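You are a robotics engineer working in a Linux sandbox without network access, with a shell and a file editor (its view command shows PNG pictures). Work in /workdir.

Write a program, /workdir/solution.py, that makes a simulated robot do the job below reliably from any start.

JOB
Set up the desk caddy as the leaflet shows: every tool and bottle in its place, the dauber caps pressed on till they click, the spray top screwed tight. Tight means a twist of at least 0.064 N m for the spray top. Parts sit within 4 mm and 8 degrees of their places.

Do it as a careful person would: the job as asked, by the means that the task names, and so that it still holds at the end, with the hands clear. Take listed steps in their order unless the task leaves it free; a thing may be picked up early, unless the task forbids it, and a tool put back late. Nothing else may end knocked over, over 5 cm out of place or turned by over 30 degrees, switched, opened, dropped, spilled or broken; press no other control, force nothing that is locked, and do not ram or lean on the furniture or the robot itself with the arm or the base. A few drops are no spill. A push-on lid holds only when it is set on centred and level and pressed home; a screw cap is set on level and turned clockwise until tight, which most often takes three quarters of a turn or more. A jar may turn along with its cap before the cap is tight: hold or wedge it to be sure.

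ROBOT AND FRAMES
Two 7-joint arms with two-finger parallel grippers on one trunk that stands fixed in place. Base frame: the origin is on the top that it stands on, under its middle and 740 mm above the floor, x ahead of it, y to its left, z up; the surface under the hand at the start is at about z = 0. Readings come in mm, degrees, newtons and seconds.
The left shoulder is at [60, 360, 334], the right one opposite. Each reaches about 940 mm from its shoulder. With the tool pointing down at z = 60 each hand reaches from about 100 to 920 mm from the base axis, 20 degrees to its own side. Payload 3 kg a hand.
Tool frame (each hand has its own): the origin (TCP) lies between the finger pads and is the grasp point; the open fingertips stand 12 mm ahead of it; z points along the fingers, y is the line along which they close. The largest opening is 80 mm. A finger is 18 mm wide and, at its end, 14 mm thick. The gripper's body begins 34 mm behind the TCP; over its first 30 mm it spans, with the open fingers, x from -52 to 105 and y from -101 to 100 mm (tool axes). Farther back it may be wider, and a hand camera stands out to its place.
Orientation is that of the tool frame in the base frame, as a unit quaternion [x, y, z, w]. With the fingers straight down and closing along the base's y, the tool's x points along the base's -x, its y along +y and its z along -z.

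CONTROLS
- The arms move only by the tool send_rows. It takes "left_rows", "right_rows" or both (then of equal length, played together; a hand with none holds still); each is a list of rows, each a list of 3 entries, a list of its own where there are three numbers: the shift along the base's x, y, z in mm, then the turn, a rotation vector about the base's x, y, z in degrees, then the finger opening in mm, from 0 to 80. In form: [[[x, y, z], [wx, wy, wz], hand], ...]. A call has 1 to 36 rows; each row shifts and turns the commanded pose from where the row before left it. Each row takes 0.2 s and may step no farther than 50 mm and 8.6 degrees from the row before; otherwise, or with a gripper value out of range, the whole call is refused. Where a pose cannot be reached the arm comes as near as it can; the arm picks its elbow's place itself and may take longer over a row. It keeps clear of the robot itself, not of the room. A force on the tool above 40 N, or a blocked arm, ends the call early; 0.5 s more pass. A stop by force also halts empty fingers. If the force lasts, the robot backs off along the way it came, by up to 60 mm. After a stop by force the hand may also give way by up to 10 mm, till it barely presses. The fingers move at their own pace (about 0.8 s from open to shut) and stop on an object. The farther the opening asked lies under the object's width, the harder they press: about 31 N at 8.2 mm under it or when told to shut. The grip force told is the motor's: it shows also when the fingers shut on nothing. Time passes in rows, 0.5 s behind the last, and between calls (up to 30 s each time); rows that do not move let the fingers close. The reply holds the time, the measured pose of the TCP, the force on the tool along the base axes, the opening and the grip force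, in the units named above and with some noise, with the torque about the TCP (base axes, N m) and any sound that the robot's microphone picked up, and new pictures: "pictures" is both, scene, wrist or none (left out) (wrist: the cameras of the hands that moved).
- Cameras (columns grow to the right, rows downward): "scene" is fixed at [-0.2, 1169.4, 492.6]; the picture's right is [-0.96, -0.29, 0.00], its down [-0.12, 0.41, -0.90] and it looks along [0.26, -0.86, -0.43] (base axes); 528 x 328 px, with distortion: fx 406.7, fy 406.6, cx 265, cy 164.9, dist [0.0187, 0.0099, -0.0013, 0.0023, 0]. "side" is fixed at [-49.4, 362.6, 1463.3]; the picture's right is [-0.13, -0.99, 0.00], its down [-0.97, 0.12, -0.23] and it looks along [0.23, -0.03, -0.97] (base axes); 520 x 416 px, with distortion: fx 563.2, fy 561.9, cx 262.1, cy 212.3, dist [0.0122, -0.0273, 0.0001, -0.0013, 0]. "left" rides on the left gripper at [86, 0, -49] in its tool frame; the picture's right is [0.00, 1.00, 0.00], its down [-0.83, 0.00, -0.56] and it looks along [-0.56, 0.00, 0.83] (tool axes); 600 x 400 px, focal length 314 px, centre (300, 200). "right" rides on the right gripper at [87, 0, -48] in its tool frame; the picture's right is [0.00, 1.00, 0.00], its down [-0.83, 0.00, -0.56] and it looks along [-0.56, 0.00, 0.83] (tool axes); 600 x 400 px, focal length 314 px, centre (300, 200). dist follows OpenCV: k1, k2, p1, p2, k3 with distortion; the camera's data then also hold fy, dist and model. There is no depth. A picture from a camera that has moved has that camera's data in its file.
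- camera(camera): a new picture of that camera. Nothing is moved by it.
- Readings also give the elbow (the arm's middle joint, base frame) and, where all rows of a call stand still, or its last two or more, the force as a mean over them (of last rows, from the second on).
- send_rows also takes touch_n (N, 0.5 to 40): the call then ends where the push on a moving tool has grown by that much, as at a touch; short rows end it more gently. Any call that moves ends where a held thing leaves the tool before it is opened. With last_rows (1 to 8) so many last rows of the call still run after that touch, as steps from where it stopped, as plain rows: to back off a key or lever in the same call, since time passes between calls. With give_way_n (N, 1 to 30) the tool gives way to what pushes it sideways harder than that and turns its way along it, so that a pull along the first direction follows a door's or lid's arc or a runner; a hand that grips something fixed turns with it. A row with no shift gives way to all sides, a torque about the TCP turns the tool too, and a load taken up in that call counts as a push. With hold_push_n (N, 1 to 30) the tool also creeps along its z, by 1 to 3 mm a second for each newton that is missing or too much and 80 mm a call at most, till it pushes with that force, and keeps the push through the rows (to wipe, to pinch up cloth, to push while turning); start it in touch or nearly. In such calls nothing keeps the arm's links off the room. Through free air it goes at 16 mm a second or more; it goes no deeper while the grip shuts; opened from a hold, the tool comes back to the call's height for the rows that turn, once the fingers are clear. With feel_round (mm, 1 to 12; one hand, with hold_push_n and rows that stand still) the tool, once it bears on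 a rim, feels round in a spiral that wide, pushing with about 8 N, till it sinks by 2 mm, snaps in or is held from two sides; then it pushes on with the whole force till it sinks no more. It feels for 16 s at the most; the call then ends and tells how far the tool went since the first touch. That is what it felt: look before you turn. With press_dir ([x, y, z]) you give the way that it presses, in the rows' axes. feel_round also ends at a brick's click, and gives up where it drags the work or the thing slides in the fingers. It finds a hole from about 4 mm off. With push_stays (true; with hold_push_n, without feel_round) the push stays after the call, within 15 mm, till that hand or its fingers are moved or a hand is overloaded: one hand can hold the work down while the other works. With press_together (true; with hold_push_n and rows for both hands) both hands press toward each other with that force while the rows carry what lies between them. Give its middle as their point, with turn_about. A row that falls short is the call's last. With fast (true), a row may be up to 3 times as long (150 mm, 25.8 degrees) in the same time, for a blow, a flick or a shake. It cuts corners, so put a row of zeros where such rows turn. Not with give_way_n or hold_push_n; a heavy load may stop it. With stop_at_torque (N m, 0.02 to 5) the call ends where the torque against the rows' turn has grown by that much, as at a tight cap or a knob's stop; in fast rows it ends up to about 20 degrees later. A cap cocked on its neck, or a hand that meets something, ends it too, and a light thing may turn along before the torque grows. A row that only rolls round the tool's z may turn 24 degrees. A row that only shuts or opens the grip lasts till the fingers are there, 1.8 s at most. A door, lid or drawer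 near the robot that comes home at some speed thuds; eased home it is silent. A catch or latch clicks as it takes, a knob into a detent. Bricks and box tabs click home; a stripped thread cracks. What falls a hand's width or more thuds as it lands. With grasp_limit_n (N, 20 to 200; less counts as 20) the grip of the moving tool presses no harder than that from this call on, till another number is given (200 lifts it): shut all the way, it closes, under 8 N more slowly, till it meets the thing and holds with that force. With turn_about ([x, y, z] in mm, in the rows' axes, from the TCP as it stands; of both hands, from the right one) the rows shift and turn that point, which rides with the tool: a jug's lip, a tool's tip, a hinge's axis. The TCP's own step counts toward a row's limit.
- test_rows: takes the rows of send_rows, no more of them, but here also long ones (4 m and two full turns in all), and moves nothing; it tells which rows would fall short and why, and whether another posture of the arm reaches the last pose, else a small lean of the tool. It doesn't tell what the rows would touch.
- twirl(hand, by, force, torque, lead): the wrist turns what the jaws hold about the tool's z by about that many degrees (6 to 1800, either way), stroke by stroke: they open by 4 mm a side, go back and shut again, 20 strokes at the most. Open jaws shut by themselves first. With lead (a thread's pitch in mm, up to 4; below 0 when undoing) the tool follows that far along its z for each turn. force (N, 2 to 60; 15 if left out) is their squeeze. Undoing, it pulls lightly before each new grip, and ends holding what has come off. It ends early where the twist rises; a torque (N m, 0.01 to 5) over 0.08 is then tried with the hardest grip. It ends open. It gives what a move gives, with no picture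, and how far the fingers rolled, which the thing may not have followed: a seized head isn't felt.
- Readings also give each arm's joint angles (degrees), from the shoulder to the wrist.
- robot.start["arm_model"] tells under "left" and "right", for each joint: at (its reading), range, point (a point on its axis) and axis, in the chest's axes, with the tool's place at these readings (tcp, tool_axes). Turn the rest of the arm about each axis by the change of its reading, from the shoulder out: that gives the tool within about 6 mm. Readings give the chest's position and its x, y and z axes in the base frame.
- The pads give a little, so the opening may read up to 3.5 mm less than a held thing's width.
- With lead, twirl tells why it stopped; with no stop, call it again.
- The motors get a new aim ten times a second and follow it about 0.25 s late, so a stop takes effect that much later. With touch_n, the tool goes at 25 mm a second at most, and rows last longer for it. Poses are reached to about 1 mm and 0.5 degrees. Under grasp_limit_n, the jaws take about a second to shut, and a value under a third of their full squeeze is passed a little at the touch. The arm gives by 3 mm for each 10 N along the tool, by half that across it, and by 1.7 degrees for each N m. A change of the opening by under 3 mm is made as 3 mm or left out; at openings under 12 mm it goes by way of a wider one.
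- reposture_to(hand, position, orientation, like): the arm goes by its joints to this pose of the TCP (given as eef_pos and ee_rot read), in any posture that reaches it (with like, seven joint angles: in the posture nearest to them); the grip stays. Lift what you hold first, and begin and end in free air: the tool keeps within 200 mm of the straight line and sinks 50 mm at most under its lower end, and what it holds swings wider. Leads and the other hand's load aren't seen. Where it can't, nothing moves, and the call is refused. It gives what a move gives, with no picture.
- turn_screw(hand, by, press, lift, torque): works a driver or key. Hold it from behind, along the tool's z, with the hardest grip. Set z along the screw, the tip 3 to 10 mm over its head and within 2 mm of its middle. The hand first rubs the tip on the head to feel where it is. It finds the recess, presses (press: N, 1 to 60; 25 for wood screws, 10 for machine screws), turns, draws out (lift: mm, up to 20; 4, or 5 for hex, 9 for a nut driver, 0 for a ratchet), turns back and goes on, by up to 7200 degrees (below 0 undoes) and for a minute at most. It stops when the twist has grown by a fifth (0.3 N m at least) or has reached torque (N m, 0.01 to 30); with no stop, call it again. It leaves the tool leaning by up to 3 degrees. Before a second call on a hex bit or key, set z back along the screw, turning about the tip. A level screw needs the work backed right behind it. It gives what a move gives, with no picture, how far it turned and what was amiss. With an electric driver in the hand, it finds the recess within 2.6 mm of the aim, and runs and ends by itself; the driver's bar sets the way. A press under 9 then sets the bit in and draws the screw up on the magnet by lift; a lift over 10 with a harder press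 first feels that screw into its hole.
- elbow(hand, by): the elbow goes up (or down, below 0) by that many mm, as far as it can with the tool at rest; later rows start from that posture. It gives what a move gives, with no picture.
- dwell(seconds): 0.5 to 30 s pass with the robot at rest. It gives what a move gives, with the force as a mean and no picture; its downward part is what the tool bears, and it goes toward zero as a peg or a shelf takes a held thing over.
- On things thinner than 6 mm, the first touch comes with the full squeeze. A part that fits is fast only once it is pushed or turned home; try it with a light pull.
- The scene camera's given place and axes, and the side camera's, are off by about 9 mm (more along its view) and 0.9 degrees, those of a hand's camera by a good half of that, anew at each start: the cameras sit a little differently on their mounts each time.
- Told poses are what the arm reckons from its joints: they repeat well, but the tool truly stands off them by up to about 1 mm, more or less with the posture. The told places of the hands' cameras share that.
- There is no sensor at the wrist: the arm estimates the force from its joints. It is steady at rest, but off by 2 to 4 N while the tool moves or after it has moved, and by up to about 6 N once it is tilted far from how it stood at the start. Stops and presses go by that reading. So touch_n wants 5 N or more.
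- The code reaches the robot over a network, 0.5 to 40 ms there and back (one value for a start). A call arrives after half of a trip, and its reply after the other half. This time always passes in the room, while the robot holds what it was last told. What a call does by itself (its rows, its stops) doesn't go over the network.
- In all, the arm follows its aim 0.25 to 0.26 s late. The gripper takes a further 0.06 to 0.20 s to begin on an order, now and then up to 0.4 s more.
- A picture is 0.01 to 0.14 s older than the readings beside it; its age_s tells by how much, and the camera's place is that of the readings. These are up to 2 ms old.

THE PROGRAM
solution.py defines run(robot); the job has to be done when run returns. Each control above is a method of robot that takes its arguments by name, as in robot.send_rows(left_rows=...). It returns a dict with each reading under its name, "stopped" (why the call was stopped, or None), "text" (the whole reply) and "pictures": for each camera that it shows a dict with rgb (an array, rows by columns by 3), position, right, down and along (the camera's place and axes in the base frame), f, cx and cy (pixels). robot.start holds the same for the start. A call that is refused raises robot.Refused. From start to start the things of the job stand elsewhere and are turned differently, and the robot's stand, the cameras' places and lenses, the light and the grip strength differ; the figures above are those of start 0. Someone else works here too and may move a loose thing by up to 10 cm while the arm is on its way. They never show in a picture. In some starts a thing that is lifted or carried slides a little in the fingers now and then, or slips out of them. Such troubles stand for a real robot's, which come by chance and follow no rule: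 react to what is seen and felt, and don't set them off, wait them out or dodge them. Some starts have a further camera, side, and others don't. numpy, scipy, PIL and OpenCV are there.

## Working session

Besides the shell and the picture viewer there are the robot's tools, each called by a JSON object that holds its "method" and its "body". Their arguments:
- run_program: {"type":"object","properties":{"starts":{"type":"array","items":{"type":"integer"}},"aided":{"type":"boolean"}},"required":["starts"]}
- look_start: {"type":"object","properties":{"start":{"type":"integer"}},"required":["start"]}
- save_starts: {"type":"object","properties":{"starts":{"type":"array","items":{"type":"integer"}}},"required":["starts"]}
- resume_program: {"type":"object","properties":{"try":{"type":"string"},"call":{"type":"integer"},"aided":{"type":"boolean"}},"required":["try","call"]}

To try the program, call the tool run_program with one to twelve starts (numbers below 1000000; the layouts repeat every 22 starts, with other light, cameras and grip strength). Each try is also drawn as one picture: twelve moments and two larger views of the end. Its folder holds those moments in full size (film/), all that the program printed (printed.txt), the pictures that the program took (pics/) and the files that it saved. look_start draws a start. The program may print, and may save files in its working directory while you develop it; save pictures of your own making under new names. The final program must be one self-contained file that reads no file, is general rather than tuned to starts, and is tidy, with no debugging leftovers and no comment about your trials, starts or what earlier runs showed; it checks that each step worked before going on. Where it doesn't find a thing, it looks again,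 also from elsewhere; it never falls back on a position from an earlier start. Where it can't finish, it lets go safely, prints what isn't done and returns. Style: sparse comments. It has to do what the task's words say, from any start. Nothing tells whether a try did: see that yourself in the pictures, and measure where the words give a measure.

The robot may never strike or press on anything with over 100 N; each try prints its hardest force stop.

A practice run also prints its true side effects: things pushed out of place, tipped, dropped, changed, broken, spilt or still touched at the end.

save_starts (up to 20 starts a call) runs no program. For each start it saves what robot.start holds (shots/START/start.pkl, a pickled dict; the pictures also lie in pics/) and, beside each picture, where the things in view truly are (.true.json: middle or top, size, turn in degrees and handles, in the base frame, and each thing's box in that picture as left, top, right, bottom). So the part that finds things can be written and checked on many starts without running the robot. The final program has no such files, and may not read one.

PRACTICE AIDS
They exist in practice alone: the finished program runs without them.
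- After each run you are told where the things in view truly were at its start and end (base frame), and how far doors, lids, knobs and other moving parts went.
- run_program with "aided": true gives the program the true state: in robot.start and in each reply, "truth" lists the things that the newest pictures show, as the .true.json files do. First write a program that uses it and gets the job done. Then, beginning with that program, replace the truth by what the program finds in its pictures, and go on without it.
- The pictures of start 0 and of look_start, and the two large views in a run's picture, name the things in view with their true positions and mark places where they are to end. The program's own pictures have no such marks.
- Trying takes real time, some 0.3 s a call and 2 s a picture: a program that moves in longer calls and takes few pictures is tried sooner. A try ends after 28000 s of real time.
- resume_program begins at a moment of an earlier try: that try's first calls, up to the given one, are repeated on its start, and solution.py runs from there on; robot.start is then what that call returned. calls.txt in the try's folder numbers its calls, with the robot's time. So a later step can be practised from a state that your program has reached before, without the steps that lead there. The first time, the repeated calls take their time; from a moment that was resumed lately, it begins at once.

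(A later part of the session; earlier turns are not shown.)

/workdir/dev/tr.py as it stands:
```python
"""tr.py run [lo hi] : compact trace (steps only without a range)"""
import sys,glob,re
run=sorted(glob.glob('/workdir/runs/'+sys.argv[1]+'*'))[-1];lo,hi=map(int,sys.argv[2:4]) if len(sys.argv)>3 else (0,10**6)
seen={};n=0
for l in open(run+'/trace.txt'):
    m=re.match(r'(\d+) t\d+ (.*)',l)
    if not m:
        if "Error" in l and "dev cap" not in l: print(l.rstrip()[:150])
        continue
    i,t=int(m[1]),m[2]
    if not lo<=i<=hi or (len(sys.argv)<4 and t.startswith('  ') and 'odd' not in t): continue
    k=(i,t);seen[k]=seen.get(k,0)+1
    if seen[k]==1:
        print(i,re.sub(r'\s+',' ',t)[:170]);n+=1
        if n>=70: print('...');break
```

```bash
cd /workdir; cat src/80_job.py
```

```text
# ---------------------------------------------------------------- the job

PITCH, TIGHT, NOTCH = 3.0, 0.085, 15
PECKS = [(0, 0), (1.7, 0), (-1.7, 0), (0, 2), (0, -2), (3.4, 0), (-3.4, 0), (0, 4), (0, -4)]


class Job:
    def __init__(self, robot):
        readings = dict(robot.start)
        self.arms = [Arm(name, robot, readings) for name in HANDS]
        self.world = World([arm.chain.shoulder for arm in self.arms])
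        self.planner = Planner(self.world, self.arms)
        self.pilot = Pilot(self.planner)
        self.lookout = Lookout(self.pilot)
        self.things = [self.world[name] for name in SEATS]

    def holder(self, thing):
        return next((arm for arm in self.arms if arm.held is thing), None)

    def done(self, thing):
        return thing.seated and not thing.doubted and (thing.fast or thing.kind not in ("cap", "spray top"))

    def reach(self, thing, pick):
        """Grips a thing after a close look at it; gives the height from which the hand came down."""
        arm, grip, planned = pick.arm, pick.grip, levelled(thing, thing.pose)
        hover = hover_over(thing, planned, grip)
        station = self.pilot.travel(arm, pick.stations, hover, grip.opening)
        hold, view = station.tool.inv() @ planned, arm.look()
        found = self.lookout.spot(thing, [view], around(thing.centre, 120))
        if found and thing.kind == "cap":
            thing.pose = by_mouth(thing.pose, view)
        goal = levelled(thing, thing.pose) @ hold.inv()
        self.lookout.audit(view)
        thing.doubted = not found or norm(goal.p - station.tool.p) > 12
        if norm(goal.p - station.tool.p) > 6 or norm(rotvec(goal.R @ station.tool.R.T)) > 8 or not (found and arm.can_glide(goal)):
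            raise Setback("it isn't where it was")
        if arm.feel((goal.raised(hover - 2), 5), (goal, 5)) and arm.pose.p[2] > goal.p[2] + 2:
            self.planner.barred.append((arm, station.tool))
            raise Bump(arm)
        off = arm.pose.inv()(goal.p) * (1, 0, 1)
        arm.grasp(thing, hold.shifted(off), grip)
        return hover

    def take(self, thing, pick):
        arm, hover = pick.arm, self.reach(thing, pick)
        self.lookout.check_hold(arm, [arm.glide(arm.pose.raised(hover), mm=10, look=True)])

    def shove(self, thing, arm, stations, shift):
        """Pushes a thing along the desk with the shut fingertips."""
        station = self.pilot.travel(arm, stations, 40, 0)
        self.planner.barred.append((arm, station.tool))
        if not arm.can_glide(station.tool, station.tool.shifted(0.7 * shift)):
            raise NoWay(f"the {arm.name} hand can't push it that way")
        arm.set_fingers(0)
        if not arm.feel((station.tool, 5)):
            arm.feel((station.tool.shifted(shift), 4), force=10)
        moved, back = (arm.pose.p - station.tool.p) * (1, 1, 0), arm.pose.shifted(-6 * unit(shift))
        self.world.lose(thing, thing.centre + moved)
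        arm.glide(back, back.raised(40), mm=10)
        if norm(moved) < 15:
            raise Setback("it won't slide")

    def hand_over(self, giver, taken, stations):
        thing, taker, opening = giver.held, self.planner.other(giver), taken.opening + 12
        self.pilot.travel(giver, stations[:1])
        self.pilot.travel(taker, stations[1:], opening=opening, alone=False)
        giver.glide(backed(stations[0].tool, -MEETING_GAP))

        def seen_from(tool):
            return taker.glide(tool, look=True).without(*giver.screens(), edge=3)

        try:
            views = [seen_from(stations[1].tool @ Pose((0, aside, 0))) for aside in (-35, 35)]
            self.lookout.check_hold(giver, views)
            goal = thing.pose @ taken.pose
            if not hands_fit(giver.grip(), taken, 7) or not taker.can_glide(stations[1].tool, backed(goal, 45), goal):
                raise Setback("the hands can't meet")
            taker.glide(stations[1].tool)
            views.append(seen_from(backed(goal, 45)))
            goal = fit(thing.shape, thing.pose, views, (1, 1, 1, 0.5, 0.5, 0.5), slack=1.5)[0] @ taken.pose
            if taker.feel((goal, 5)):
                raise Bump(taker)
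            taker.grasp(thing, taken.pose.inv().shifted(taker.pose.inv()(goal.p) * (1, 0, 1)), taken)
        except Setback:
            self.planner.barred.append((taker, stations[1].tool))
            taker.set_fingers(opening)
            taker.glide(stations[1].tool)
            raise
        giver.let_go(giver.grip().opening + 10)
        giver.glide(stations[0].tool)
        taker.glide(backed(taker.pose, 50))

    def release(self, arm):
        """Lets go of what has been set down, and gives the view from above it."""
        thing, grip = arm.held, arm.grip()
        arm.ease()
        arm.let_go(grip.opening)
        return arm.glide(arm.pose.raised(hover_over(thing, thing.pose, grip)), mm=15, look=True)

    def put_down(self, arm, stations, pose):
        thing = arm.held
        self.pilot.travel(arm, stations, 40)
        self.lookout.check_hold(arm, [arm.look()])
        lows = [(arm.pose @ hold)(thing.shape.corners)[:, 2].min() for hold in (arm.hold, arm.slid or arm.hold)]
        arm.feel((arm.pose.raised(5 - min(lows)), 4), (arm.pose.raised(-max(lows) - 5), 1.5), force=6)
        view = self.release(arm)
        near = thing.centre
        thing.pose = pose.shifted((near - pose(thing.shape.centre)) * (1, 1, 0))
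        if not self.lookout.spot(thing, [view], around(near, 40)):
            self.world.lose(thing, near)

    def aim(self, arm):
        """The tool's pose with the held thing in its seat, by a fresh look at both, and whether its own camera looked."""
        thing, seat = arm.held, None
        plain = thing.kind not in (*TOOLS, "divider") and not arm.balks
        plain = plain and arm.sees(self.world.seat(thing)(UP * SEATS[thing.name].depth))
        for own in (True, False, True) if plain else (False, True):
            views = [arm.look()] if own else self.lookout.witness(arm)
            if views:
                self.lookout.check_hold(arm, views, over_seat=True)
                seat = None if plain and arm.slid else self.lookout.sight_seat(thing, views)
            if seat:
                break
            plain = False
        else:
            host = self.world[SEATS[thing.name].host]
            host.doubted = self.world["caddy"].doubted = True
            raise Setback(f"the {host.name} doesn't look as it should")
        if thing.shape.order:
            R = min(seat.R @ spins_of(thing), key=lambda R: norm(rotvec(R @ thing.pose.R.T)))
        else:
            R = aligned(thing.pose.R[:, 2], UP) @ thing.pose.R
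        return Pose(seat.p, R) @ arm.hold.inv(), own

    def lower(self, arm, goal, depth):
        """Lowers the load gently past the rim and on till it stands; gives how far above its seat it ends."""
        legs = [(goal.raised(depth + up), mm) for up, mm in ((9, 4), (4, 2), (-4, 1))]
        if not arm.feel(*(leg for leg in legs if leg[0].p[2] < arm.pose.p[2] - 1), force=6):
            arm.feel(*[(goal.raised(4), 5)] * (depth > 14), (goal.raised(-5), 2))
        return arm.pose.p[2] - goal.p[2]

    def find_way_in(self, arm, goal):
        """Lowers the load into its seat, feeling for the way where it meets a rim; tells whether it got there."""
        kind, depth = arm.held.kind, SEATS[arm.held.name].depth
        slack = 0.4 * depth if kind in TOOLS else 4 if kind == "spray top" else 3
        above, would_drag = self.lower(arm, goal, depth), kind in ("spray top", *TOOLS)
        for x, y in PECKS if would_drag else ():
            if slack < above < depth + 5:
                aside = goal.shifted(rz(heading(goal.R[:, 1]) - 90) @ (x, y, 0))
                arm.glide(arm.pose.at_height(goal.p[2] + depth + 5), aside.raised(depth + 5), mm=6)
                above = self.lower(arm, aside, depth)
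        if not would_drag and slack < above < depth + 5:
            arm.push(arm.still(10), 10, feel_round=4)
            arm.feel((arm.pose.at_height(goal.p[2] - 5), 3))
        return abs(arm.pose.p[2] - goal.p[2]) < slack

    def insert(self, arm, stations):
        thing, depth = arm.held, SEATS[arm.held.name].depth
        station = self.pilot.travel(arm, stations, depth + HOVER)
        for _ in range(3):
            goal, own = self.aim(arm)
            if norm(goal.p - station.tool.p) > 10 or norm(rotvec(goal.R @ station.tool.R.T)) > 6:
                raise Setback("it has shifted in the fingers")
            above = goal.raised(depth + 12)
            if not own or (norm((above.p - arm.pose.p)[:2]) < 3 and norm(rotvec(goal.R @ arm.pose.R.T)) < 1.5):
                break
            arm.glide(above, mm=10)
        if not self.find_way_in(arm, goal):
            arm.ease()
            arm.glide(arm.pose.at_height(max(arm.pose.p[2] + 10, goal.p[2] + depth + HOVER)), mm=10)
            raise Setback("it won't go in")
        if thing.kind == "spray top":
            return self.screw(arm)
        view = self.release(arm)
        thing.pose, thing.host, thing.fast = self.world.seat(thing), self.world[SEATS[thing.name].host], "snap" in arm.heard
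        seen = thing.kind in TOOLS or self.lookout.sight(thing, [view], LIKELY)
        thing.doubted = thing.kind == "cup" or arm.balks > 0 or not seen

    def press(self, cap):
        """Pushes a cap home with the shut fingertips."""
        top = cap.pose(UP * cap.shape.height)
        options = [(stations[0].cost + 3 * arm.parked, arm, stations) for arm in self.arms
                   if (stations := self.planner.press_points(arm, top))]
        if not options:
            raise Impasse("no hand gets at it")
        _, arm, stations = min(options, key=lambda option: option[0])
        station = self.pilot.travel(arm, stations, 10, 0)
        arm.set_fingers(0)
        arm.heard = ""
        arm.feel((station.tool.raised(-9), 2))
        for _ in range(2):
            if "snap" not in arm.heard:
                arm.push(arm.still(12), 30)
        cap.fast, proud = "snap" in arm.heard, arm.pose.p[2] > station.tool.p[2]
        arm.ease()
        arm.glide(station.tool.raised(10), mm=10)
        if not cap.fast:
            cap.doubted, cap.host = True, None if proud else cap.host
            raise Setback("it didn't click")

    def screw(self, arm):
        """Turns the top on its neck till it is tight, pushing on it so that the bottle stands fast."""
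        top, start, width = arm.held, arm.pose, arm.width
        axis, twists, before = Pose(top.pose.p), top.twists, len(top.twists)
        arm.held, top.host = None, self.world[SEATS[top.name].host]
        relief = self.world.relief(top, top.host)

        def rolled(angle, notches):
            sunk = np.diff(np.minimum(7, PITCH * NOTCH / 360 * np.array([before, notches])))
            return (axis @ Pose(R=rz(angle)) @ axis.inv() @ start).raised(-sunk[0])

        def free(sense):
            chain = arm.chain
            for angle in range(NOTCH, 121, NOTCH):
                tool, wrist = rolled(sense * angle, 99), arm.posture[6] - sense * angle * chain.axis[6, 2]
                room = self.planner.room(tool.p[None], tool.R[None], 30, relief)[0]
                if np.isinf(room) or not chain.low[6] + 2 < wrist < chain.high[6] - 2 or not arm.can_glide(tool):
                    return angle - NOTCH
            return 120

        def rise(count):
            """How far the last twists lie over those of the first turn, when the thread was loose."""
            return np.mean(twists[-count:]) - np.mean(twists[:26]) if len(twists) > 40 else 0.0

        fore = free(-1)
        back = min(free(1), 120 - fore) if fore < 120 else 0
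        stroke, push = fore, 18
        while True:
            arm.push(arm.still(5), push)
            for _ in range(stroke // NOTCH):
                arm.push([[[0, 0, 0], [0, 0, -NOTCH / 2], 0]] * 2, push, turn_about=((axis.p - arm.pose.p) * (1, 1, 0)).tolist())
                twists.append(float(arm.reading("wrist_torque")[2]))
            top.fast = bool(max(rise(8) - 0.06, rise(16), rise(40) + 0.015) > TIGHT)
            if len(twists) > 55 and rise(8) < 0.11:
                push = min(push + 4, 30)
            arm.ease()
            arm.set_fingers(width + 8)
            if top.fast or len(twists) > before + 140 or fore + back == 0:
                break
            stroke, again = fore + back, rolled(back, len(twists))
            arm.glide(arm.pose.towards(again, 0.1))
            arm.glide(again)
            arm.set_fingers(0)
            if abs(arm.width - width) > 3:
                top.doubted = True
                raise Setback("it isn't on its neck")
        top.pose = self.world.seat(top).raised(-6)
        view = arm.glide(arm.pose.raised(40), mm=15, look=True)
        top.doubted = not self.lookout.sight(top, [view], LIKELY)
        if not top.fast:
            raise Impasse("it doesn't feel tight")

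    def carry_on(self, arm, errand):
        """One step onward with what the hand holds."""
        grip = arm.grip()
        stations = errand.seatings(arm, grip)
        direct = stations[0].cost if stations and arm.balks < 3 else np.inf
        for cost, taken in islice(errand.passes(arm, grip), 12) if direct > PASS_COST + 3 else ():
            meeting = self.planner.meeting(arm, grip, taken, MEETING_GAP) if cost + 2 < direct else None
            if meeting:
                return self.hand_over(arm, taken, meeting)
        rest = errand.rest(arm, grip) if errand.resting_cost(grip) + 3 < direct else None
        if rest:
            return self.put_down(arm, *rest)
        if not stations:
            raise Setback("there is nowhere to put it")
        return self.insert(arm, stations)

    def blocker(self, thing):
        """A loose thing that is in the way of taking this one."""
        loose = [other for other in self.things if other is not thing and other.pose is not None and other.host is None
                 and norm(other.centre - thing.centre) < 180]
        loose.sort(key=lambda other: norm(other.centre - thing.centre))
        for count in range(1, 4):
            for others in combinations(loose, count):
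                if Errand(self.planner, thing, relief=self.world.relief(thing, *others)).reaching_cost(25) < 25:
                    return others[0]
        return None

    def step(self, thing, to_seat):
        """Does the next thing that this one needs."""
        needed = (self.world["caddy"], self.world[SEATS[thing.name].host], thing)
        for other in self.world.things.values():
            if other.doubted or (other.pose is None and other in needed):
                return self.lookout.seek(other)
        if thing.seated and thing.kind == "cap":
            return self.press(thing)
        errand = Errand(self.planner, thing, self.world.seat(thing) if to_seat else None)
        arm = self.holder(thing)
        if arm:
            return self.carry_on(arm, errand)
        pick = errand.pick(relays=not thing.seated)
        if pick.arm and thing.seated:
            self.reach(thing, pick)
            return self.screw(pick.arm)
        if pick.arm:
            return self.take(thing, pick)
        if thing.seated:
            raise Impasse("no hand gets at it")
        blocker = self.blocker(thing)
        if blocker:
            return self.set_aside(blocker)
        pick = errand.pinch()
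        if pick.arm:
            self.take(thing, pick)
            return self.abandon(pick.arm)
        shove = errand.shove()
        if not shove:
            raise Impasse("no hand gets at it")
        return self.shove(thing, *shove)

    def persist(self, thing, to_seat, finished):
        setbacks = 0
        for _ in range(40):
            if finished():
                return
            try:
                self.step(thing, to_seat)
            except Setback as setback:
                print(f"{thing.name}: {setback}")
                self.recover(setback)
                setbacks += 0.5 if isinstance(setback, NoWay) else 1
                if setbacks > 7 or isinstance(setback, Impasse):
                    break
        for arm in self.arms:
            if arm.held:
                self.abandon(arm)

    def set_aside(self, thing):
        place = thing.centre
        self.persist(thing, False, lambda: thing.pose is not None and not self.holder(thing) and norm(thing.centre - place) > 40)

    def recover(self, setback):
        if isinstance(setback, Dropped):
            arm, thing = setback.arm, setback.arm.held
            self.world.lose(thing, arm.pose.p)
            arm.let_go(arm.opening + 20)
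            arm.call("dwell", seconds=5)
        for thing in self.world.things.values() if isinstance(setback, Bump) else ():
            if thing.pose is not None and thing.host is None and thing.name != "leaflet" and not self.holder(thing):
                thing.doubted |= bool(norm(thing.centre - setback.place) < 80 + thing.shape.reach)
        for arm in self.arms:
            arm.balks += not isinstance(setback, NoWay)
            if not arm.held and not arm.parked and arm.pose.p[2] < 120:
                with suppress(Setback):
                    if arm.opening == 0 and arm.width > 1:
                        arm.set_fingers(arm.width + 10)
                    arm.glide(arm.pose.raised(20), mm=10)

    def abandon(self, arm):
        """Sets down what can't be brought to its seat."""
        for _ in range(3):
            try:
                rest = arm.held and Errand(self.planner, arm.held).rest(arm, arm.grip())
                if rest:
                    self.put_down(arm, *rest)
            except Setback as setback:
                self.recover(setback)
        if arm.held:
            thing = arm.held
            with suppress(Setback):
                arm.feel((arm.pose.at_height(10), 5))
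                self.release(arm)
            arm.held = None
            self.world.lose(thing, arm.pose.p)

    def clear_ways(self, first):
        """Moves aside what would be harder to reach once the things before it, from this one on, stand in the caddy."""
        start = self.things.index(first)
        for k, thing in list(enumerate(self.things))[start + 1:]:
            if thing.pose is not None and not thing.seated:
                now = Errand(self.planner, thing)
                later = Errand(self.planner, thing, relief=self.world.relief(thing, as_seated=self.things[start:k]))
                cost = later.reaching_cost(16)
                if cost > 16 and (min(now.reaching_cost(), now.pinch().cost) + 3 < cost
                                  or (start and np.isinf(cost) and self.blocker(thing))):
                    self.set_aside(thing)

    def work(self):
        self.lookout.take_stock()
        for _ in range(3):
            for thing in self.things:
                host = self.world[SEATS[thing.name].host]
                if not self.done(thing) and (host.seated or host.name == "caddy"):
                    if thing in self.things[:2]:
                        self.clear_ways(thing)
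                    self.planner.barred.clear()
                    self.persist(thing, True, lambda: self.done(thing))
            self.lookout.inspect()
            if all(map(self.done, self.things)):
                break

    def withdraw(self):
        for arm in self.arms:
            with suppress(Setback):
                self.pilot.park(arm)


def run(robot):
    job = Job(robot)
    try:
        job.work()
    except Setback as setback:
        print(f"Stopped: {setback}")
    job.withdraw()
    left = [thing.name for thing in job.things if not job.done(thing)]
    print("Not done: " + ", ".join(left) if left else "The caddy is set up.")
```

```bash
cd /workdir; cat src/50_arm.py
```

```text
# ---------------------------------------------------------------- arms

# Boxes in the tool's frame; a finger's y counts outward from its pad.
FINGER = np.array([((-9, 0, -4), (9, 14.5, 12)), ((-10, 0, -12), (10, 18, -4)), ((-10, 0, -20), (10, 22, -12)),
                   ((-11, 2, -34), (11, 27, -20))], float)
PALM = np.array([((-21, -102, -50), (21, 102, -34)), ((-26, -102, -75), (26, 102, -50)),
                 ((-32, -102, -105), (32, 102, -75)), ((-52, -18, -86), (-20, 18, -42)),
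                 ((82, -16, -54), (99, 16, -46)), ((72, -16, -64), (106, 16, -54)), ((72, -16, -88), (111, 16, -64)),
                 ((20, -8, -100), (75, 8, -60))], float)
FINGER_OUTLINE = np.array([(side * x, y, z) for side in (-1, 1) for x, y, z in (
    (9, 0, 12), (9, 14, 12), (9, 0, -6), (11, 20, -6), (12, 4, -30), (15, 60, -34))], float)
ROUND = unit(np.array([way for way in product((-1.0, 0, 1), repeat=3) if any(way)]))
EYE = Pose((86, 0, -49), ry(-34.2))

Station = namedtuple("Station", "cost tool posture strain")
Grip = namedtuple("Grip", "pose width opening cost play", defaults=[4.5])


class Setback(Exception):
    """A step that didn't go as planned."""


class Impasse(Setback):
    """A step that won't go better if it is tried again."""


class NoWay(Setback):
    """A move that the arm can't make."""


class Bump(Setback):
    """The hand or its load met something at this place."""

    def __init__(self, arm):
        super().__init__(f"the {arm.name} hand met something")
        self.place = arm.pose.p


class Dropped(Setback):
    def __init__(self, arm):
        super().__init__(f"it slipped out of the {arm.name} hand")
        self.arm = arm


def finger_boxes(opening):
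    one = FINGER + (0, opening / 2, 0)
    return np.vstack([one, np.sort(one * (1, -1, 1), axis=1)])


def within(boxes, points, margin):
    points = points[..., None, :]
    return ((points > boxes[:, 0] - margin) & (points < boxes[:, 1] + margin)).all(-1).any(-1)


def box_cloud(boxes, step):
    clouds = []
    for low, high in boxes:
        axes = [np.linspace(a, b, int(np.ceil((b - a) / step)) + 1) for a, b in zip(low, high)]
        grid = np.stack(np.meshgrid(*axes), -1).reshape(-1, 3)
        clouds.append(grid[((grid == low) | (grid == high)).any(1)])
    cloud = np.vstack(clouds)
    return cloud[~within(boxes, cloud, -0.5)].astype(np.float32)


@cache
def finger_cloud(opening):
    return box_cloud(finger_boxes(opening), 9)


PALM_CLOUD = box_cloud(PALM, 14)


def grip_at(shape, pose, width, cost):
    """A grip whose opening also lets the fingers rise past a round thing's head."""
    body = shape.parts[0]
    head = 0 if shape.order else 2 * body.half[body.z > pose.p[2]].max(initial=0)
    return Grip(pose, width, min(80, 2 * round(max(width + 10, head + 5, 16) / 2)), cost)


def backed(tool, by):
    return tool.shifted(-by * tool.R[:, 2])


class Arm:
    def __init__(self, name, robot, readings):
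        self.name, self.robot, self.readings = name, robot, readings
        self.chain = Chain(robot.start["arm_model"][name], np.array(robot.start["chest position"]))
        self.camera, self.opening = Camera(), 80.0
        self.held = self.hold = self.taken = self.slid = None
        self.heard, self.trail, self.refused, self.balks = "", [], [], 0
        self.side = np.sign(self.chain.shoulder[1])
        self.berth, self.far_berth = (self.station_towards(bearing * self.side) for bearing in (70, 150))

    def station_towards(self, bearing):
        tool = Pose(self.chain.shoulder * (1, 1, 0) + rz(bearing) @ (420, 0, 380), tool_axes(bearing))
        return Station(0.0, tool, self.chain.postures(tool.p[None], tool.R[None])[0][0, 0], 0.0)

    def reading(self, name):
        return np.array(self.readings[f"{self.name}_{name}"], float)

    @property
    def pose(self):
        return Pose(self.reading("eef_pos"), Rotation.from_quat(self.reading("ee_rot")).as_matrix())

    @property
    def posture(self):
        return self.reading("joint angles")

    @property
    def width(self):
        return float(self.reading("width"))

    def at(self, station):
        return norm(self.pose.p - station.tool.p) < 30

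    @property
    def parked(self):
        return self.at(self.berth) or self.at(self.far_berth)

    def load(self):
        """Points over what it holds, and over where that may have slid to, in the tool's frame."""
        holds = (self.hold, self.slid or self.hold) if self.held else ()
        return np.vstack([np.zeros((0, 3)), *(hold(self.held.shape.points[::25]) for hold in holds)])

    def cloud(self, opening=None):
        """Points over the hand and its load, with the fingers as they are and at this opening."""
        widths = {round(self.width), round(self.width if opening is None else opening)}
        return np.vstack([PALM_CLOUD, *map(finger_cloud, widths), self.load()]).astype(np.float32)

    def screens(self):
        """The corners of each box that the hand is made of."""
        boxes = np.vstack([PALM, finger_boxes(self.width)])
        return [self.pose(list(product(*box.T))) for box in boxes]

    def link_screens(self):
        """Points round each ball of the arm's links."""
        balls = self.chain.balls(self.posture[None])[0]
        return [ball + 0.85 * radius * ROUND for ball, radius in zip(balls, LINK_BALLS[:, 4])]

    def sees(self, point):
        x, y, z = (self.pose @ EYE).inv()(point)
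        return abs(x) < 0.55 * z and abs(y) < 0.85 * z

    def call(self, control, **arguments):
        reply = getattr(self.robot, control)(**arguments)
        self.readings.update(reply)
        self.heard += str(reply.get("heard", ""))
        if self.held:
            self.held.pose = self.pose @ self.hold
        return reply

    def rows(self, start, pose, mm, degrees=8.0):
        n = steps_between(start, pose, mm, degrees)
        return [[((pose.p - start.p) / n).tolist(), (rotvec(pose.R @ start.R.T) / n).tolist(), self.opening]] * n

    def still(self, count):
        return [[[0, 0, 0], [0, 0, 0], self.opening]] * count

    def send(self, rows, pictures=None, **options):
        for first in range(0, len(rows), 36):
            wanted = {"pictures": pictures} if pictures and first + 36 >= len(rows) else {}
            reply = self.call("send_rows", **{f"{self.name}_rows": rows[first:first + 36]}, **wanted, **options)
            if reply["stopped"]:
                break
        self.mind_load(reply)
        return reply

    def mind_load(self, reply):
        if self.held and "left the tool" in (reply["stopped"] or ""):
            raise Dropped(self)

    def can_glide(self, *path):
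        rows = [row for a, b in zip([self.pose, *path], path) for row in self.rows(a, b, 900, 90)]
        return "fall short" not in self.robot.test_rows(**{f"{self.name}_rows": rows})["text"]

    def glide(self, *path, mm=40.0, opening=None, look=False):
        """Moves through free air, with a new opening after the first leg; gives the camera's view there if asked."""
        rows = []
        for a, b in zip([self.pose, *path], path):
            rows += self.rows(a, b, mm)
            self.trail.append((a, None))
            self.opening = self.opening if opening is None else opening
        reply = self.send(rows + self.still(2 * look), "wrist" if look else None)
        if reply["stopped"]:
            raise Bump(self)
        if path and norm(self.pose.p - path[-1].p) > 8:
            raise NoWay(f"the {self.name} hand falls short")
        return self.view(reply) if look else None

    def retrace(self):
        """Goes back along its trail."""
        for by_rows, stops in groupby(self.trail[::-1], lambda stop: stop[1] is None):
            if by_rows:
                self.glide(*(tool for tool, _ in stops))
            elif not all(self.swing(*stop, piecemeal=True) for stop in stops):
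                raise NoWay(f"the {self.name} hand can't go back")

    def look(self):
        return self.glide(look=True)

    def view(self, reply):
        fingers = [self.pose((FINGER_OUTLINE + (0, self.width / 2, 0)) * (1, side, 1)) for side in (-1, 1)]
        view = View(reply["pictures"][self.name], self.camera, fingers)
        view.tool = self.pose
        return view

    def feel(self, *legs, force=8.0):
        """Goes to each (pose, mm a row) till it touches something; tells whether it did."""
        starts = [self.pose, *(pose for pose, _ in legs)]
        rows = [row for start, (pose, mm) in zip(starts, legs) for row in self.rows(start, pose, mm, 2)]
        return bool(self.send(rows + self.still(1), touch_n=force)["stopped"])

    def push(self, rows, force, **options):
        return self.send(rows, hold_push_n=force, press_dir=[0, 0, -1], **options)

    def set_fingers(self, opening):
        self.opening = float(np.clip(opening, 0, 80))
        self.send(self.still(1))

    def grasp(self, thing, hold, grip):
        """Shuts the fingers on a thing that should be at this pose in the tool's frame."""
        self.set_fingers(0)
        if abs(self.width + 0.5 - grip.width) > grip.play:
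            raise Setback(f"the {self.name} hand shut to {self.width:.0f} mm, not {grip.width:.0f}")
        level = rz(heading(self.pose.R[:, 1]) - 90)
        self.held, self.hold, self.taken = thing, hold, (hold, Pose(R=self.pose.R.T @ level))
        self.heard, self.slid, self.balks, thing.host = "", None, 0, None

    def grip(self):
        return grip_at(self.held.shape, self.hold.inv(), self.width + 0.5, 0.0)

    def ease(self):
        """Takes the push off the tool."""
        for _ in range(3):
            force = self.reading("contact_force")[2]
            if force > 5:
                self.send([[[0, 0, 0.22 * (force - 2)], [0, 0, 0], self.opening]] * 2)

    def let_go(self, opening):
        self.held = None
        self.set_fingers(opening)

    def swing(self, tool, posture, piecemeal=False):
        """Goes by the joints, or in pieces if the robot won't do it in one; tells whether it got there."""
        start = self.pose, self.posture
        try:
            reply = self.call("reposture_to", hand=self.name, position=tool.p.tolist(), like=posture.tolist(),
                              orientation=Rotation.from_matrix(tool.R).as_quat().tolist())
        except self.robot.Refused:
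            return piecemeal and self.swing_in_pieces(tool, posture)
        self.trail.append(start)
        self.mind_load(reply)
        if reply["stopped"]:
            raise Bump(self)
        return True

    def swing_in_pieces(self, tool, posture):
        q = np.linspace(self.posture, posture, 2 + int(apart(self.posture, posture) // 150))[1:]
        for stop, way in zip([*map(Pose, *self.chain.tool(q))][:-1] + [tool], q):
            if not self.swing(stop, way):
                if not self.can_glide(stop):
                    self.refused.append(way)
                    return False
                self.glide(stop)
        return True
```

```bash
cd /workdir; python dev/tr.py 040_start354 330 830; ls runs/040_start354; head -5 runs/040_start354/calls.txt | cut -c1-200
```

```text
330  feel False left [ 0.4 0.2 -0.1] F[-1. -2. 3.]
332  hold [-0.2 -0. -0.1] [ 0. -0. 0.] like 0.80 own w 21.8 
332 put_down spray top right [ 360. -160. 0.] y-135.0 t0
334  travel right [ 365. -163. 64.] c3.8 q[-56, 52, 68, 144, -37, 52, -98]
335  hold [-0.1 0. -0. ] [-0. -0. 0.] like 0.53 own w 21.8 
336  feel True left [ 0.2 -0.5 5. ] F[-0. -1. 1.]
338  sight spray top [ 5.3 -4.5 0. ] 0.0 0.59
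338 take spray top right s18 b0 y0 c3.0 at [ 365.7 -165.5 0. ] y-135.0 t0
340  travel right [ 365. -165. 53.] c1.0 q[-38, 25, 56, 156, -64, 23, -57]
341  sight spray top [ 0.8 -0.8 0. ] -0.0 0.64
343  feel False left [ 0.3 -0.6 0.5] F[-1. 0. 1.]
345  hold [-0. 0. -0.] [-0. 0. -0.] like 0.53 own w 22.1 
345 insert spray top right s18 b-0 y-90 c1.0
347  odd {'heard': 'thud'}
347 !! spray top: it slipped out of the right hand
349 seek spray top
351  travel right [319. 2. 184.] c0.2 q[1, 20, 61, 126, -31, 76, -9]
354  travel right [ 420. -189. 162.] c3.1 q[-10, -3, 27, 150, 39, 47, -136]
355  find spray top [ 213.3 -175.7 15. ] y120.9 t105 0.29
355  find spray top [ 225.7 -164.6 0. ] y-0.0 t0 0.37
355  find spray top [373. 149.3 45. ] y-54.4 t105 0.47
355  find spray top [369.2 141.4 30. ] y0.0 t0 0.25
355  find spray top [103.8 -62. 35. ] y-78.8 t105 0.18
355  find spray top [ 85.3 -57.8 20. ] y-0.0 t0 0.19
355  find spray top [512.1 164.9 29. ] y-87.2 t105 0.20
355  find spray top [502.1 165.4 14. ] y-0.0 t0 0.15
355  find spray top [461.3 176.6 21. ] y73.3 t105 0.31
355  find spray top [502.4 171.2 6. ] y-0.0 t0 0.15
355  seek [373. 149.3 45. ] y-54.4 t105
355 take spray top right s2 b-116 y-86 c29.6 at [373. 149.3 45. ] y-54.4 t105
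357  travel right [368. 148. 78.] c29.6 q[28, 40, 33, 106, -25, 53, -140]
358  sight spray top [-0.3 -0. 0. ] 0.6 0.10
358  find spray top [420.5 94.7 15. ] y2.3 t105 0.06
358  find spray top [425.8 68.2 0. ] y0.0 t0 0.02
358  find spray top None 0.00
358  find spray top [426.3 119.2 35. ] y4.1 t105 0.02
358  find spray top [422.4 54.8 21. ] y179.5 t105 0.06
358 !! spray top: it isn't where it was
359 seek spray top
361  travel right [328. 152. 187.] c6.3 q[50, 18, 20, 119, -47, 54, -59]
364  travel right [392. -29. 163.] c8.7 q[21, 2, 23, 148, 48, 25, -98]
365  sight spray top [-0.9 2.2 0. ] 1.6 0.16
365  find spray top [167.1 321.1 15. ] y177.7 t105 0.16
365  find spray top None 0.00
365  find spray top [365.1 136.7 45. ] y-96.8 t105 0.30
365  find spray top [282.8 138.5 30. ] y0.0 t0 0.31
365  find spray top [547.8 76.5 35. ] y164.6 t105 0.20
365  find spray top [556. 77.1 20. ] y0.0 t0 0.17
365  find spray top [548.7 0.4 14. ] y-0.0 t0 0.14
365  find spray top [481.2 172.7 21. ] y-135.1 t105 0.23
365  find spray top [551. 83.6 6. ] y-0.0 t0 0.14
365  seek [371.9 151.8 45. ] y-52.8 t105
365 take spray top left s0 b137 y84 c22.8 at [371.9 151.8 45. ] y-52.8 t105
371  travel right [ 204. -755. 380.] c0.0 q[-68, -24, -1, 136, -1, 68, 1]
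376  travel left [370. 150. 77.] c22.8 q[18, 13, 7, 146, 35, 46, 35]
377  sight spray top [1.7 0.6 0. ] 2.1 0.26
377  find spray top [448.6 107.3 15. ] y-59.4 t105 0.09
377  find spray top None 0.00
377  find spray top [289.3 162.6 45. ] y-25.5 t105 0.26
377  find spray top [360.3 143.7 30. ] y-0.0 t0 0.27
377  find spray top [400.2 168.2 35. ] y-62.8 t105 0.02
377  find spray top [382.6 159.4 20. ] y-0.0 t0 0.08
377  find spray top [385.8 161.8 14. ] y-0.0 t0 0.07
377  find spray top [389.9 165.1 6. ] y0.0 t0 0.08
379  feel False left [ 0.2 0.4 -0.3] F[ 1. 1. -1.]
380 !! spray top: the left hand shut to 0 mm, not 25
381 take spray top right s1 b143 y-269 c23.1 at [373.2 152.9 45. ] y-50.6 t105
386  travel left [204. 755. 380.] c0.0 q[-68, -24, -2, 136, 0, 68, 0]
388  travel right [371. 150. 77.] c23.1 q[23, 64, 48, 76, -27, 92, 34]
389  sight spray top [0.8 0.2 0. ] -0.3 0.01
...
calls.txt
film.png
printed.txt
solution.py
trace.txt
1 1.1 s send_rows
2 1.8 s send_rows
3 4.1 s reposture_to
4 8.0 s reposture_to
5 10.1 s reposture_to
```

```bash
cd /workdir; python dev/tr.py 040_start354 389 845; cat runs/040_start354/printed.txt | head; sed -n '490,800p' runs/040_start354/calls.txt | awk '{print $4,$5,$6,$7,$8,$9,$10}' | uniq -c | head -40
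```

```text
389  sight spray top [0.8 0.2 0. ] -0.3 0.01
389  find spray top [424. 25. 15.] y-174.4 t105 0.10
389  find spray top None 0.00
389  find spray top [324.3 118.6 45. ] y130.5 t105 0.22
389  find spray top [411.2 44.9 35. ] y-175.1 t105 0.08
389  find spray top [415.4 35.8 29. ] y-174.6 t105 0.10
389  find spray top [418.8 39.3 21. ] y-174.9 t105 0.07
389 !! spray top: it isn't where it was
390 seek spray top
392  travel right [410. 142. 182.] c6.4 q[11, 52, 52, 84, -13, 87, 50]
395  travel right [446. -19. 158.] c8.9 q[-45, 57, 78, 134, -48, 42, -52]
396  sight spray top [-0.2 -0.8 0. ] -0.2 0.03
396  find spray top [555.8 -88. 15. ] y-151.4 t105 0.07
396  find spray top [549.6 7.8 0. ] y-0.0 t0 0.15
396  find spray top [321.7 124.3 45. ] y106.8 t105 0.28
396  find spray top [273.1 -12. 30. ] y-0.0 t0 0.16
396  find spray top [554.9 93.9 35. ] y172.1 t105 0.21
396  find spray top [557.5 211.8 20. ] y0.0 t0 0.20
396  find spray top [537.3 -67.8 29. ] y57.6 t105 0.17
396  find spray top [557. 2.9 14. ] y0.0 t0 0.19
396  find spray top [553.2 -89.5 21. ] y175.1 t105 0.29
396  find spray top [553.5 80. 6. ] y-0.0 t0 0.17
398  travel right [456. 216. 312.] c9.9 q[4, 56, 80, 85, -60, 81, -125]
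399  sight spray top [ 0.1 -0.9 0. ] -0.8 0.03
399  find spray top None 0.00
399  find spray top [555.4 -84.9 45. ] y108.3 t105 0.35
399  find spray top [562.8 -35.2 30. ] y-0.0 t0 0.38
399  find spray top [232.6 402.8 35. ] y178.8 t105 0.33
399  find spray top [563.5 -43.1 20. ] y0.0 t0 0.37
399  find spray top [563.3 -41.9 29. ] y4.3 t105 0.31
399  find spray top [564. -48.5 14. ] y0.0 t0 0.38
399  find spray top [560.3 -88.8 6. ] y0.0 t0 0.22
405  travel right [ 203. -755. 380.] c0.0 q[-69, -24, -1, 136, 0, 68, 0]
439  sight spray top [-0.7 -0.5 0. ] 0.1 0.05
439  find spray top [ 234. -157.5 15. ] y-46.7 t105 0.65
439  find spray top [ 227.1 -164.1 0. ] y-0.0 t0 0.45
439  find spray top [218.1 402.2 45. ] y171.1 t105 0.32
439  find spray top [219.5 416.1 30. ] y0.0 t0 0.30
439  find spray top [239.6 452.1 35. ] y161.3 t105 0.32
439  find spray top [243.8 460.5 20. ] y-0.0 t0 0.28
439  find spray top [265.3 520.2 29. ] y59.5 t105 0.26
439  find spray top [715.4 305.8 14. ] y0.0 t0 0.22
439  find spray top [266.6 517. 21. ] y70.9 t105 0.27
439  find spray top [712.1 308.5 6. ] y0.0 t0 0.15
439  seek [ 234. -157.5 15. ] y-46.7 t105
439 take spray top left s14 b-90 y0 c42.8 at [ 234. -157.5 15. ] y-46.7 t105
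442  travel left [ 223. -167. 50.] c2.1 q[31, 44, 46, 116, -57, 56, -23]
443  sight spray top [-0.5 0.6 0. ] 0.3 0.50
445  feel False left [ 0.1 -0.1 -0.2] F[-0. -1. 0.]
447  hold [-0.2 -0. -0.1] [ 0. -0. 0.] like 0.58 own w 21.8 
447 put_down spray top left [ 203.6 -160. 15. ] y90.0 t105
452  travel right [-304. -570. 380.] c0.0 q[-142, -24, -7, 136, -4, 68, 3]
454  travel left [ 219. -160. 54.] c0.1 q[31, 37, 38, 123, -15, 34, 77]
455  hold [-0.2 -0.1 -0.5] [0. 0. 0.] like 0.57 own w 21.8 
456  feel True left [0. 0.7 4.6] F[1. 2. 2.]
458  sight spray top [-1.1 0. 0. ] -0.3 0.56
458 take spray top left s18 b-60 y0 c23.2 at [ 203.5 -159.5 15. ] y89.7 t105
463  travel right [ 204. -755. 380.] c0.0 q[-69, -24, -1, 136, 0, 68, 0]
465  travel left [ 222. -160. 52.] c1.1 q[16, 54, 48, 111, 0, 54, 58]
466  sight spray top [ 0.4 -0.2 0. ] -0.8 0.62
468  feel False left [-0.5 -0.2 -0.3] F[ 2. 1. -0.]
470  hold [ 0. 0.1 -0. ] [-0. -0.1 -0. ] like 0.71 own w 21.8 
470 put_down spray top left [ 220. -160. 0.] y-135.0 t0
473  travel left [ 222. -163. 63.] c1.0 q[15, 72, 67, 98, -46, 84, -126]
474  hold [0.2 0. 0.1] [-0. -0. -0.] like 0.43 own w 21.8 
475  feel True left [0.5 0.3 4.5] F[ 1. 1. -1.]
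477  sight spray top [ 2.1 -2.5 0. ] -0.0 0.11
477  find spray top [ 185.1 -125. 15. ] y49.2 t105 0.31
477  find spray top [ 228.4 -169.2 0. ] y0.0 t0 0.43
477  find spray top None 0.00
...
CRASH RuntimeError('dev cap')
      1 send_rows      
      7 reposture_to      
      1 test_rows      
      1 send_rows      
      1 test_rows      
      1 send_rows      
      2 reposture_to      
      1 test_rows      
      2 send_rows      
      1 test_rows      
      2 send_rows      
      1 test_rows      
      1 send_rows      
      2 reposture_to      
      1 test_rows      
      1 send_rows      
      1 test_rows      
      4 send_rows      
      8 test_rows      
    226 send_rows      
      1 test_rows      
      1 send_rows      
      2 reposture_to      
      1 test_rows      
      1 send_rows      
      1 test_rows      
      1 send_rows      
      2 reposture_to      
      1 test_rows      
      2 send_rows      
      1 test_rows      
      3 send_rows      
      1 test_rows      
      1 send_rows      
      1 reposture_to      
      1 test_rows      
      1 send_rows      
      1 test_rows      
      6 send_rows      
      1 test_rows      
```

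View /workdir/runs/040_start354/film.png

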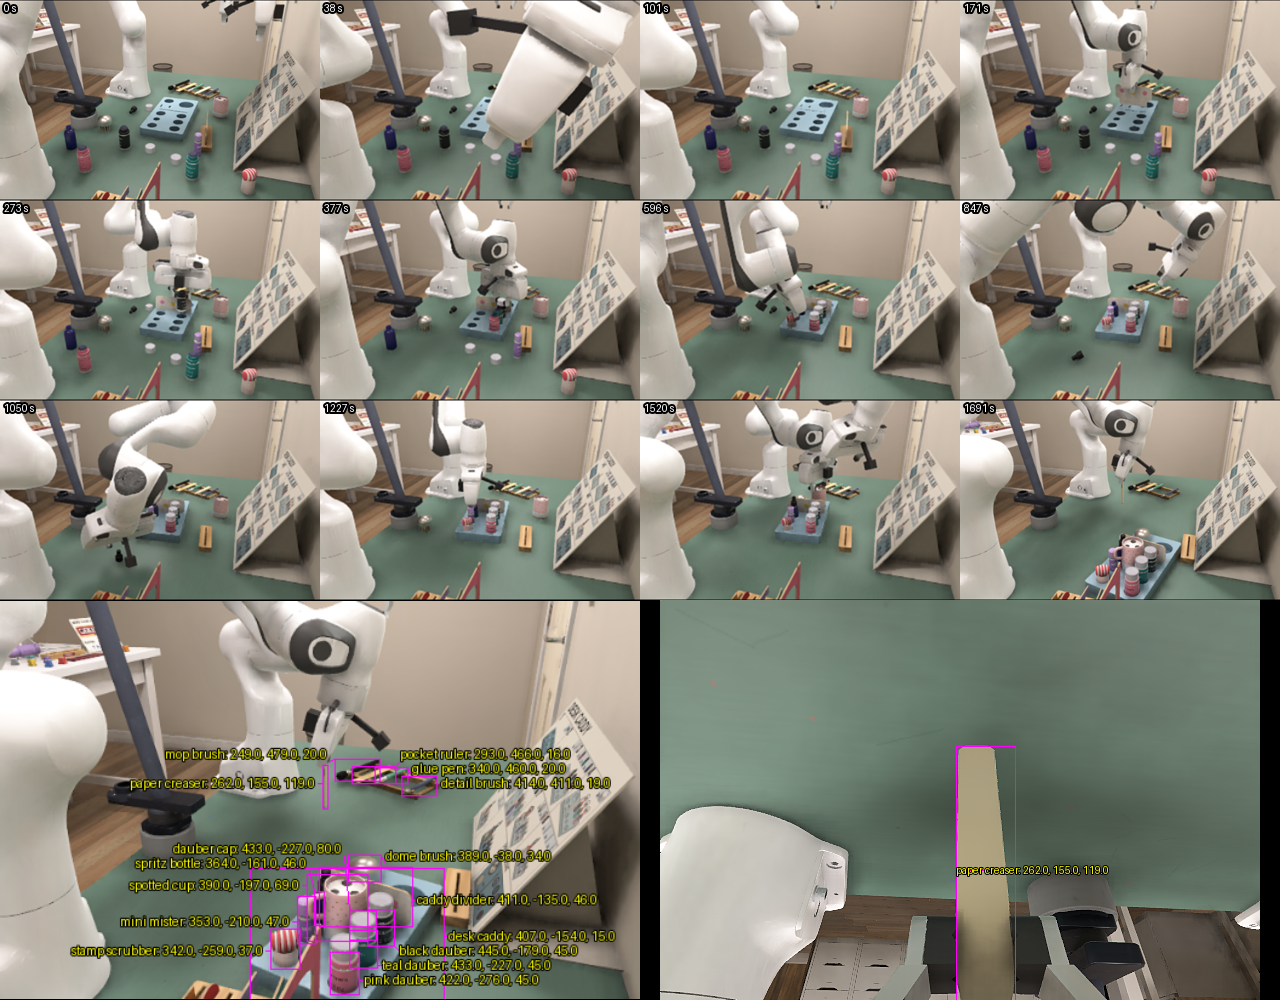

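```bash
cd /workdir; python dev/tr.py 040_start354 478 935 | grep -v " find "; sed -n '780,925p' runs/040_start354/calls.txt | awk '{printf "%s:%s:%s ", $1,$2,substr($4,1,4)}'; grep -n "stop" runs/040_start354/calls.txt | head
```

```text
479  travel left [ 229. -169. 54.] c0.0 q[9, 60, 64, 119, -73, 55, -110]
480  sight spray top [-0.3 0.5 0. ] 0.0 0.65
482  feel False left [-0. -0.3 0. ] F[ 1. -2. 0.]
484  hold [-0. 0. -0.1] [-0. 0. -0.] like 0.50 own w 21.9 suspect [ 5.7 0.1 -6.8]
484 insert spray top left s18 b-0 y-225 c3.7
486  travel left [266. 114. 128.] c3.7 q[-67, 33, 103, 166, -58, 38, -166]
487  hold [-0.1 0.1 -0.1] [ 0. 0. -0.] like 0.70 own w 21.9 
487  sight caddy [-0.4 0.1 0. ] -0.0 0.07
488  hold [-0. 0.1 -0.1] [-0. 0. -0.] like 0.71 own w 21.9 
488  sight caddy [-0.5 -0.1 0. ] -0.0 0.07
488 !! spray top: the spritz bottle doesn't look as it should
488 seek caddy
492 refused reposture_to it found no way there; nothing moved
500  travel left [204. 755. 380.] c0.0 q[-69, -24, -1, 137, 0, 68, 0]
506  travel right [336. 98. 184.] c6.1 q[30, 11, 23, 132, 48, 42, 63]
509  travel right [404. -58. 115.] c8.7 q[1, 33, 14, 131, 73, 83, 18]
510  sight caddy [-1.3 0.2 0. ] -0.1 0.06
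510  sight spritz bottle [0.3 0.1 0. ] -0.0 0.58
510  seek [286.5 110.2 0. ] y-83.8 t0
510 insert spray top left s18 b-0 y-225 c3.5
516  travel right [ 204. -755. 379.] c0.0 q[-68, -24, -1, 136, -1, 68, 1]
518  travel left [248. 92. 127.] c3.5 q[8, -17, 56, 168, 34, 26, -52]
519  hold [ 0. -0. 0.1] [ 0. -0. -0.] like 0.76 own w 21.9 
519  sight caddy [-0.4 -0.3 0. ] -0.0 0.94
519  aim [ -0.4 -2.2 -30.5] [ 0.2 -0. 0. ] True
520  feel False left [ 0.3 -0.1 -0.1] F[ 0. -1. 0.]
521  feel True left [ 0.4 -0.2 5.4] F[0. 1. 1.]
521 screw 
530  push [249.8 88.4 96.6] Fz22 Tz-0.14 
531  push [249.2 89.1 96.6] Fz10 Tz-0.12 
532  push [249.1 89.3 96.4] Fz16 Tz-0.11 
533  push [248.7 89.1 96.2] Fz16 Tz-0.19 
534  push [249.2 89.1 96.1] Fz13 Tz-0.08 
535  push [249.2 89. 95.9] Fz14 Tz-0.33 
536  push [249. 88.9 95.8] Fz17 Tz-0.2 
537  push [248.8 88.7 95.6] Fz18 Tz-0.14 
538  push [248.6 89. 95.4] Fz14 Tz-0.31 
544  push [251.1 86.7 94.4] Fz30 Tz0.05 
545  push [249.3 88.5 93.8] Fz15 Tz0.04 
546  push [249.3 87.6 94. ] Fz19 Tz0.02 
547  push [248.8 87.8 93.8] Fz20 Tz-0.13 
548  push [248.4 87.9 93.7] Fz18 Tz-0.24 
549  push [247.6 88.5 93.5] Fz9 Tz-0.15 
550  push [247.7 88.7 93.2] Fz16 Tz-0.13 
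551  push [247.7 88.6 93.1] Fz16 Tz-0.22 
552  push [247. 89.2 92.9] Fz20 Tz-0.15 
558  push [249.9 87.6 95.3] Fz28 Tz-0.13 
559  push [249.1 88.9 95.3] Fz13 Tz-0.1 
560  push [249.2 87.5 94.8] Fz23 Tz-0.22 
561  push [248.5 88.3 95. ] Fz10 Tz-0.27 
562  push [248.7 88.2 94.7] Fz20 Tz-0.21 
563  push [248.1 88.5 94.6] Fz15 Tz-0.24 
564  push [248.2 88.6 94.2] Fz20 Tz-0.16 
565  push [248.3 88.7 94. ] Fz18 Tz0.03 
566  push [247.3 88.5 93.8] Fz18 Tz-0.37 
572  push [251.4 85.9 92.9] Fz34 Tz-0.31 
573  push [248.6 87.6 92.3] Fz17 Tz-0.2 
574  push [248.2 87.3 92.2] Fz20 Tz-0.01 
575  push [248.1 87.1 92. ] Fz19 Tz-0.24 
576  push [246.8 87.9 91.9] Fz21 Tz-0.15 
577  push [246.6 88.3 91.8] Fz19 Tz-0.01 
578  push [246.1 89.1 91.6] Fz12 Tz-0.05 
579  push [246.4 89.2 91.4] Fz20 Tz-0.16 
580  push [246.3 89.6 91.3] Fz20 Tz-0.06 
586  push [250.2 87.7 90. ] Fz3 Tz-0.17 stopped in row 5 (left hand): the force on the tool passed its limit at 49 N (the readings are from after the stop); the commanded pos
587  push [251.6 85.4 90. ] Fz5 Tz-0.27 stopped in row 2 (left hand): the force on the tool passed its limit at 47 N (the readings are from after the stop); the commanded pos
588  push [251. 83.9 90.1] Fz18 Tz-0.18 
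589  push [248.7 84.4 90. ] Fz5 Tz-0.27 
590  push [249.2 83.2 89.7] Fz6 Tz-0.09 stopped in row 2 (left hand): the force on the tool passed its limit at 45 N (the readings are from after the stop); the commanded pos
...
780:1394.9:send 781:1397.3:send 782:1398.2:send 783:1399.8:send 784:1401.1:test 785:1405.0:send 786:1406.0:send 787:1406.4:test 788:1408.7:send 789:1410.3:send 790:1412.6:send 791:1413.0:test 792:1413.7:send 793:1416.6:repo 794:1416.6:test 795:1417.4:send 796:1417.5:test 797:1421.4:send 798:1422.3:send 799:1425.8:send 800:1442.9:send 801:1444.0:send 802:1445.1:send 803:1445.4:test 804:1449.2:send 805:1449.9:test 806:1450.7:send 807:1455.7:repo 808:1455.7:test 809:1457.1:send 810:1458.0:send 811:1458.7:test 812:1462.4:send 813:1463.3:send 814:1467.5:send 815:1472.5:repo 816:1473.2:send 817:1477.5:send 818:1494.6:send 819:1495.7:send 820:1496.8:send 821:1497.1:test 822:1500.9:send 823:1501.7:test 824:1502.5:send 825:1505.5:repo 826:1508.4:repo 827:1508.4:test 828:1509.3:send 829:1510.3:send 830:1511.0:test 831:1514.7:send 832:1515.6:send 833:1519.8:send 834:1522.6:repo 835:1525.5:repo 836:1526.3:send 837:1530.6:send 838:1547.5:send 839:1548.6:send 840:1549.7:send 841:1550.9:test 842:1554.9:send 843:1556.0:test 844:1557.8:send 845:1559.0:test 846:1560.8:send 847:1561.7:test 848:1563.5:send 849:1564.5:test 850:1566.2:send 851:1567.1:test 852:1568.9:send 853:1569.8:test 854:1571.5:send 855:1572.5:test 856:1574.2:send 857:1575.2:send 858:1576.1:send 859:1577.0:send 860:1578.5:send 861:1596.1:test 862:1597.0:send 863:1601.0:repo 864:1601.0:test 865:1601.7:send 866:1602.3:test 867:1603.2:send 868:1604.5:repo 869:1609.2:repo 870:1609.3:test 871:1610.5:send 872:1611.4:send 873:1611.7:test 874:1613.4:send 875:1614.5:send 876:1615.9:send 877:1625.7:test 878:1626.9:send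 879:1628.5:repo 880:1632.3:repo 881:1632.3:test 882:1633.0:send 883:1633.4:test 884:1634.1:send 885:1636.8:repo 886:1639.3:repo 887:1639.4:test 888:1640.6:send 889:1641.9:send 890:1643.0:send 891:1644.4:send 892:1644.7:test 893:1645.4:send 894:1646.8:send 895:1649.6:send 896:1650.7:send 897:1651.6:send 898:1652.9:send 899:1653.9:send 900:1654.1:test 901:1655.0:send 902:1659.2:repo 903:1659.2:test 904:1659.9:send 905:1660.1:test 906:1666.6:send 907:1667.5:test 908:1668.2:send 909:1672.4:repo 910:1672.4:test 911:1673.8:send 912:1674.7:send 913:1675.6:test 914:1679.3:send 915:1680.3:send 916:1684.5:send 917:1688.6:repo 918:1689.3:send 919:1690.8:send 
```

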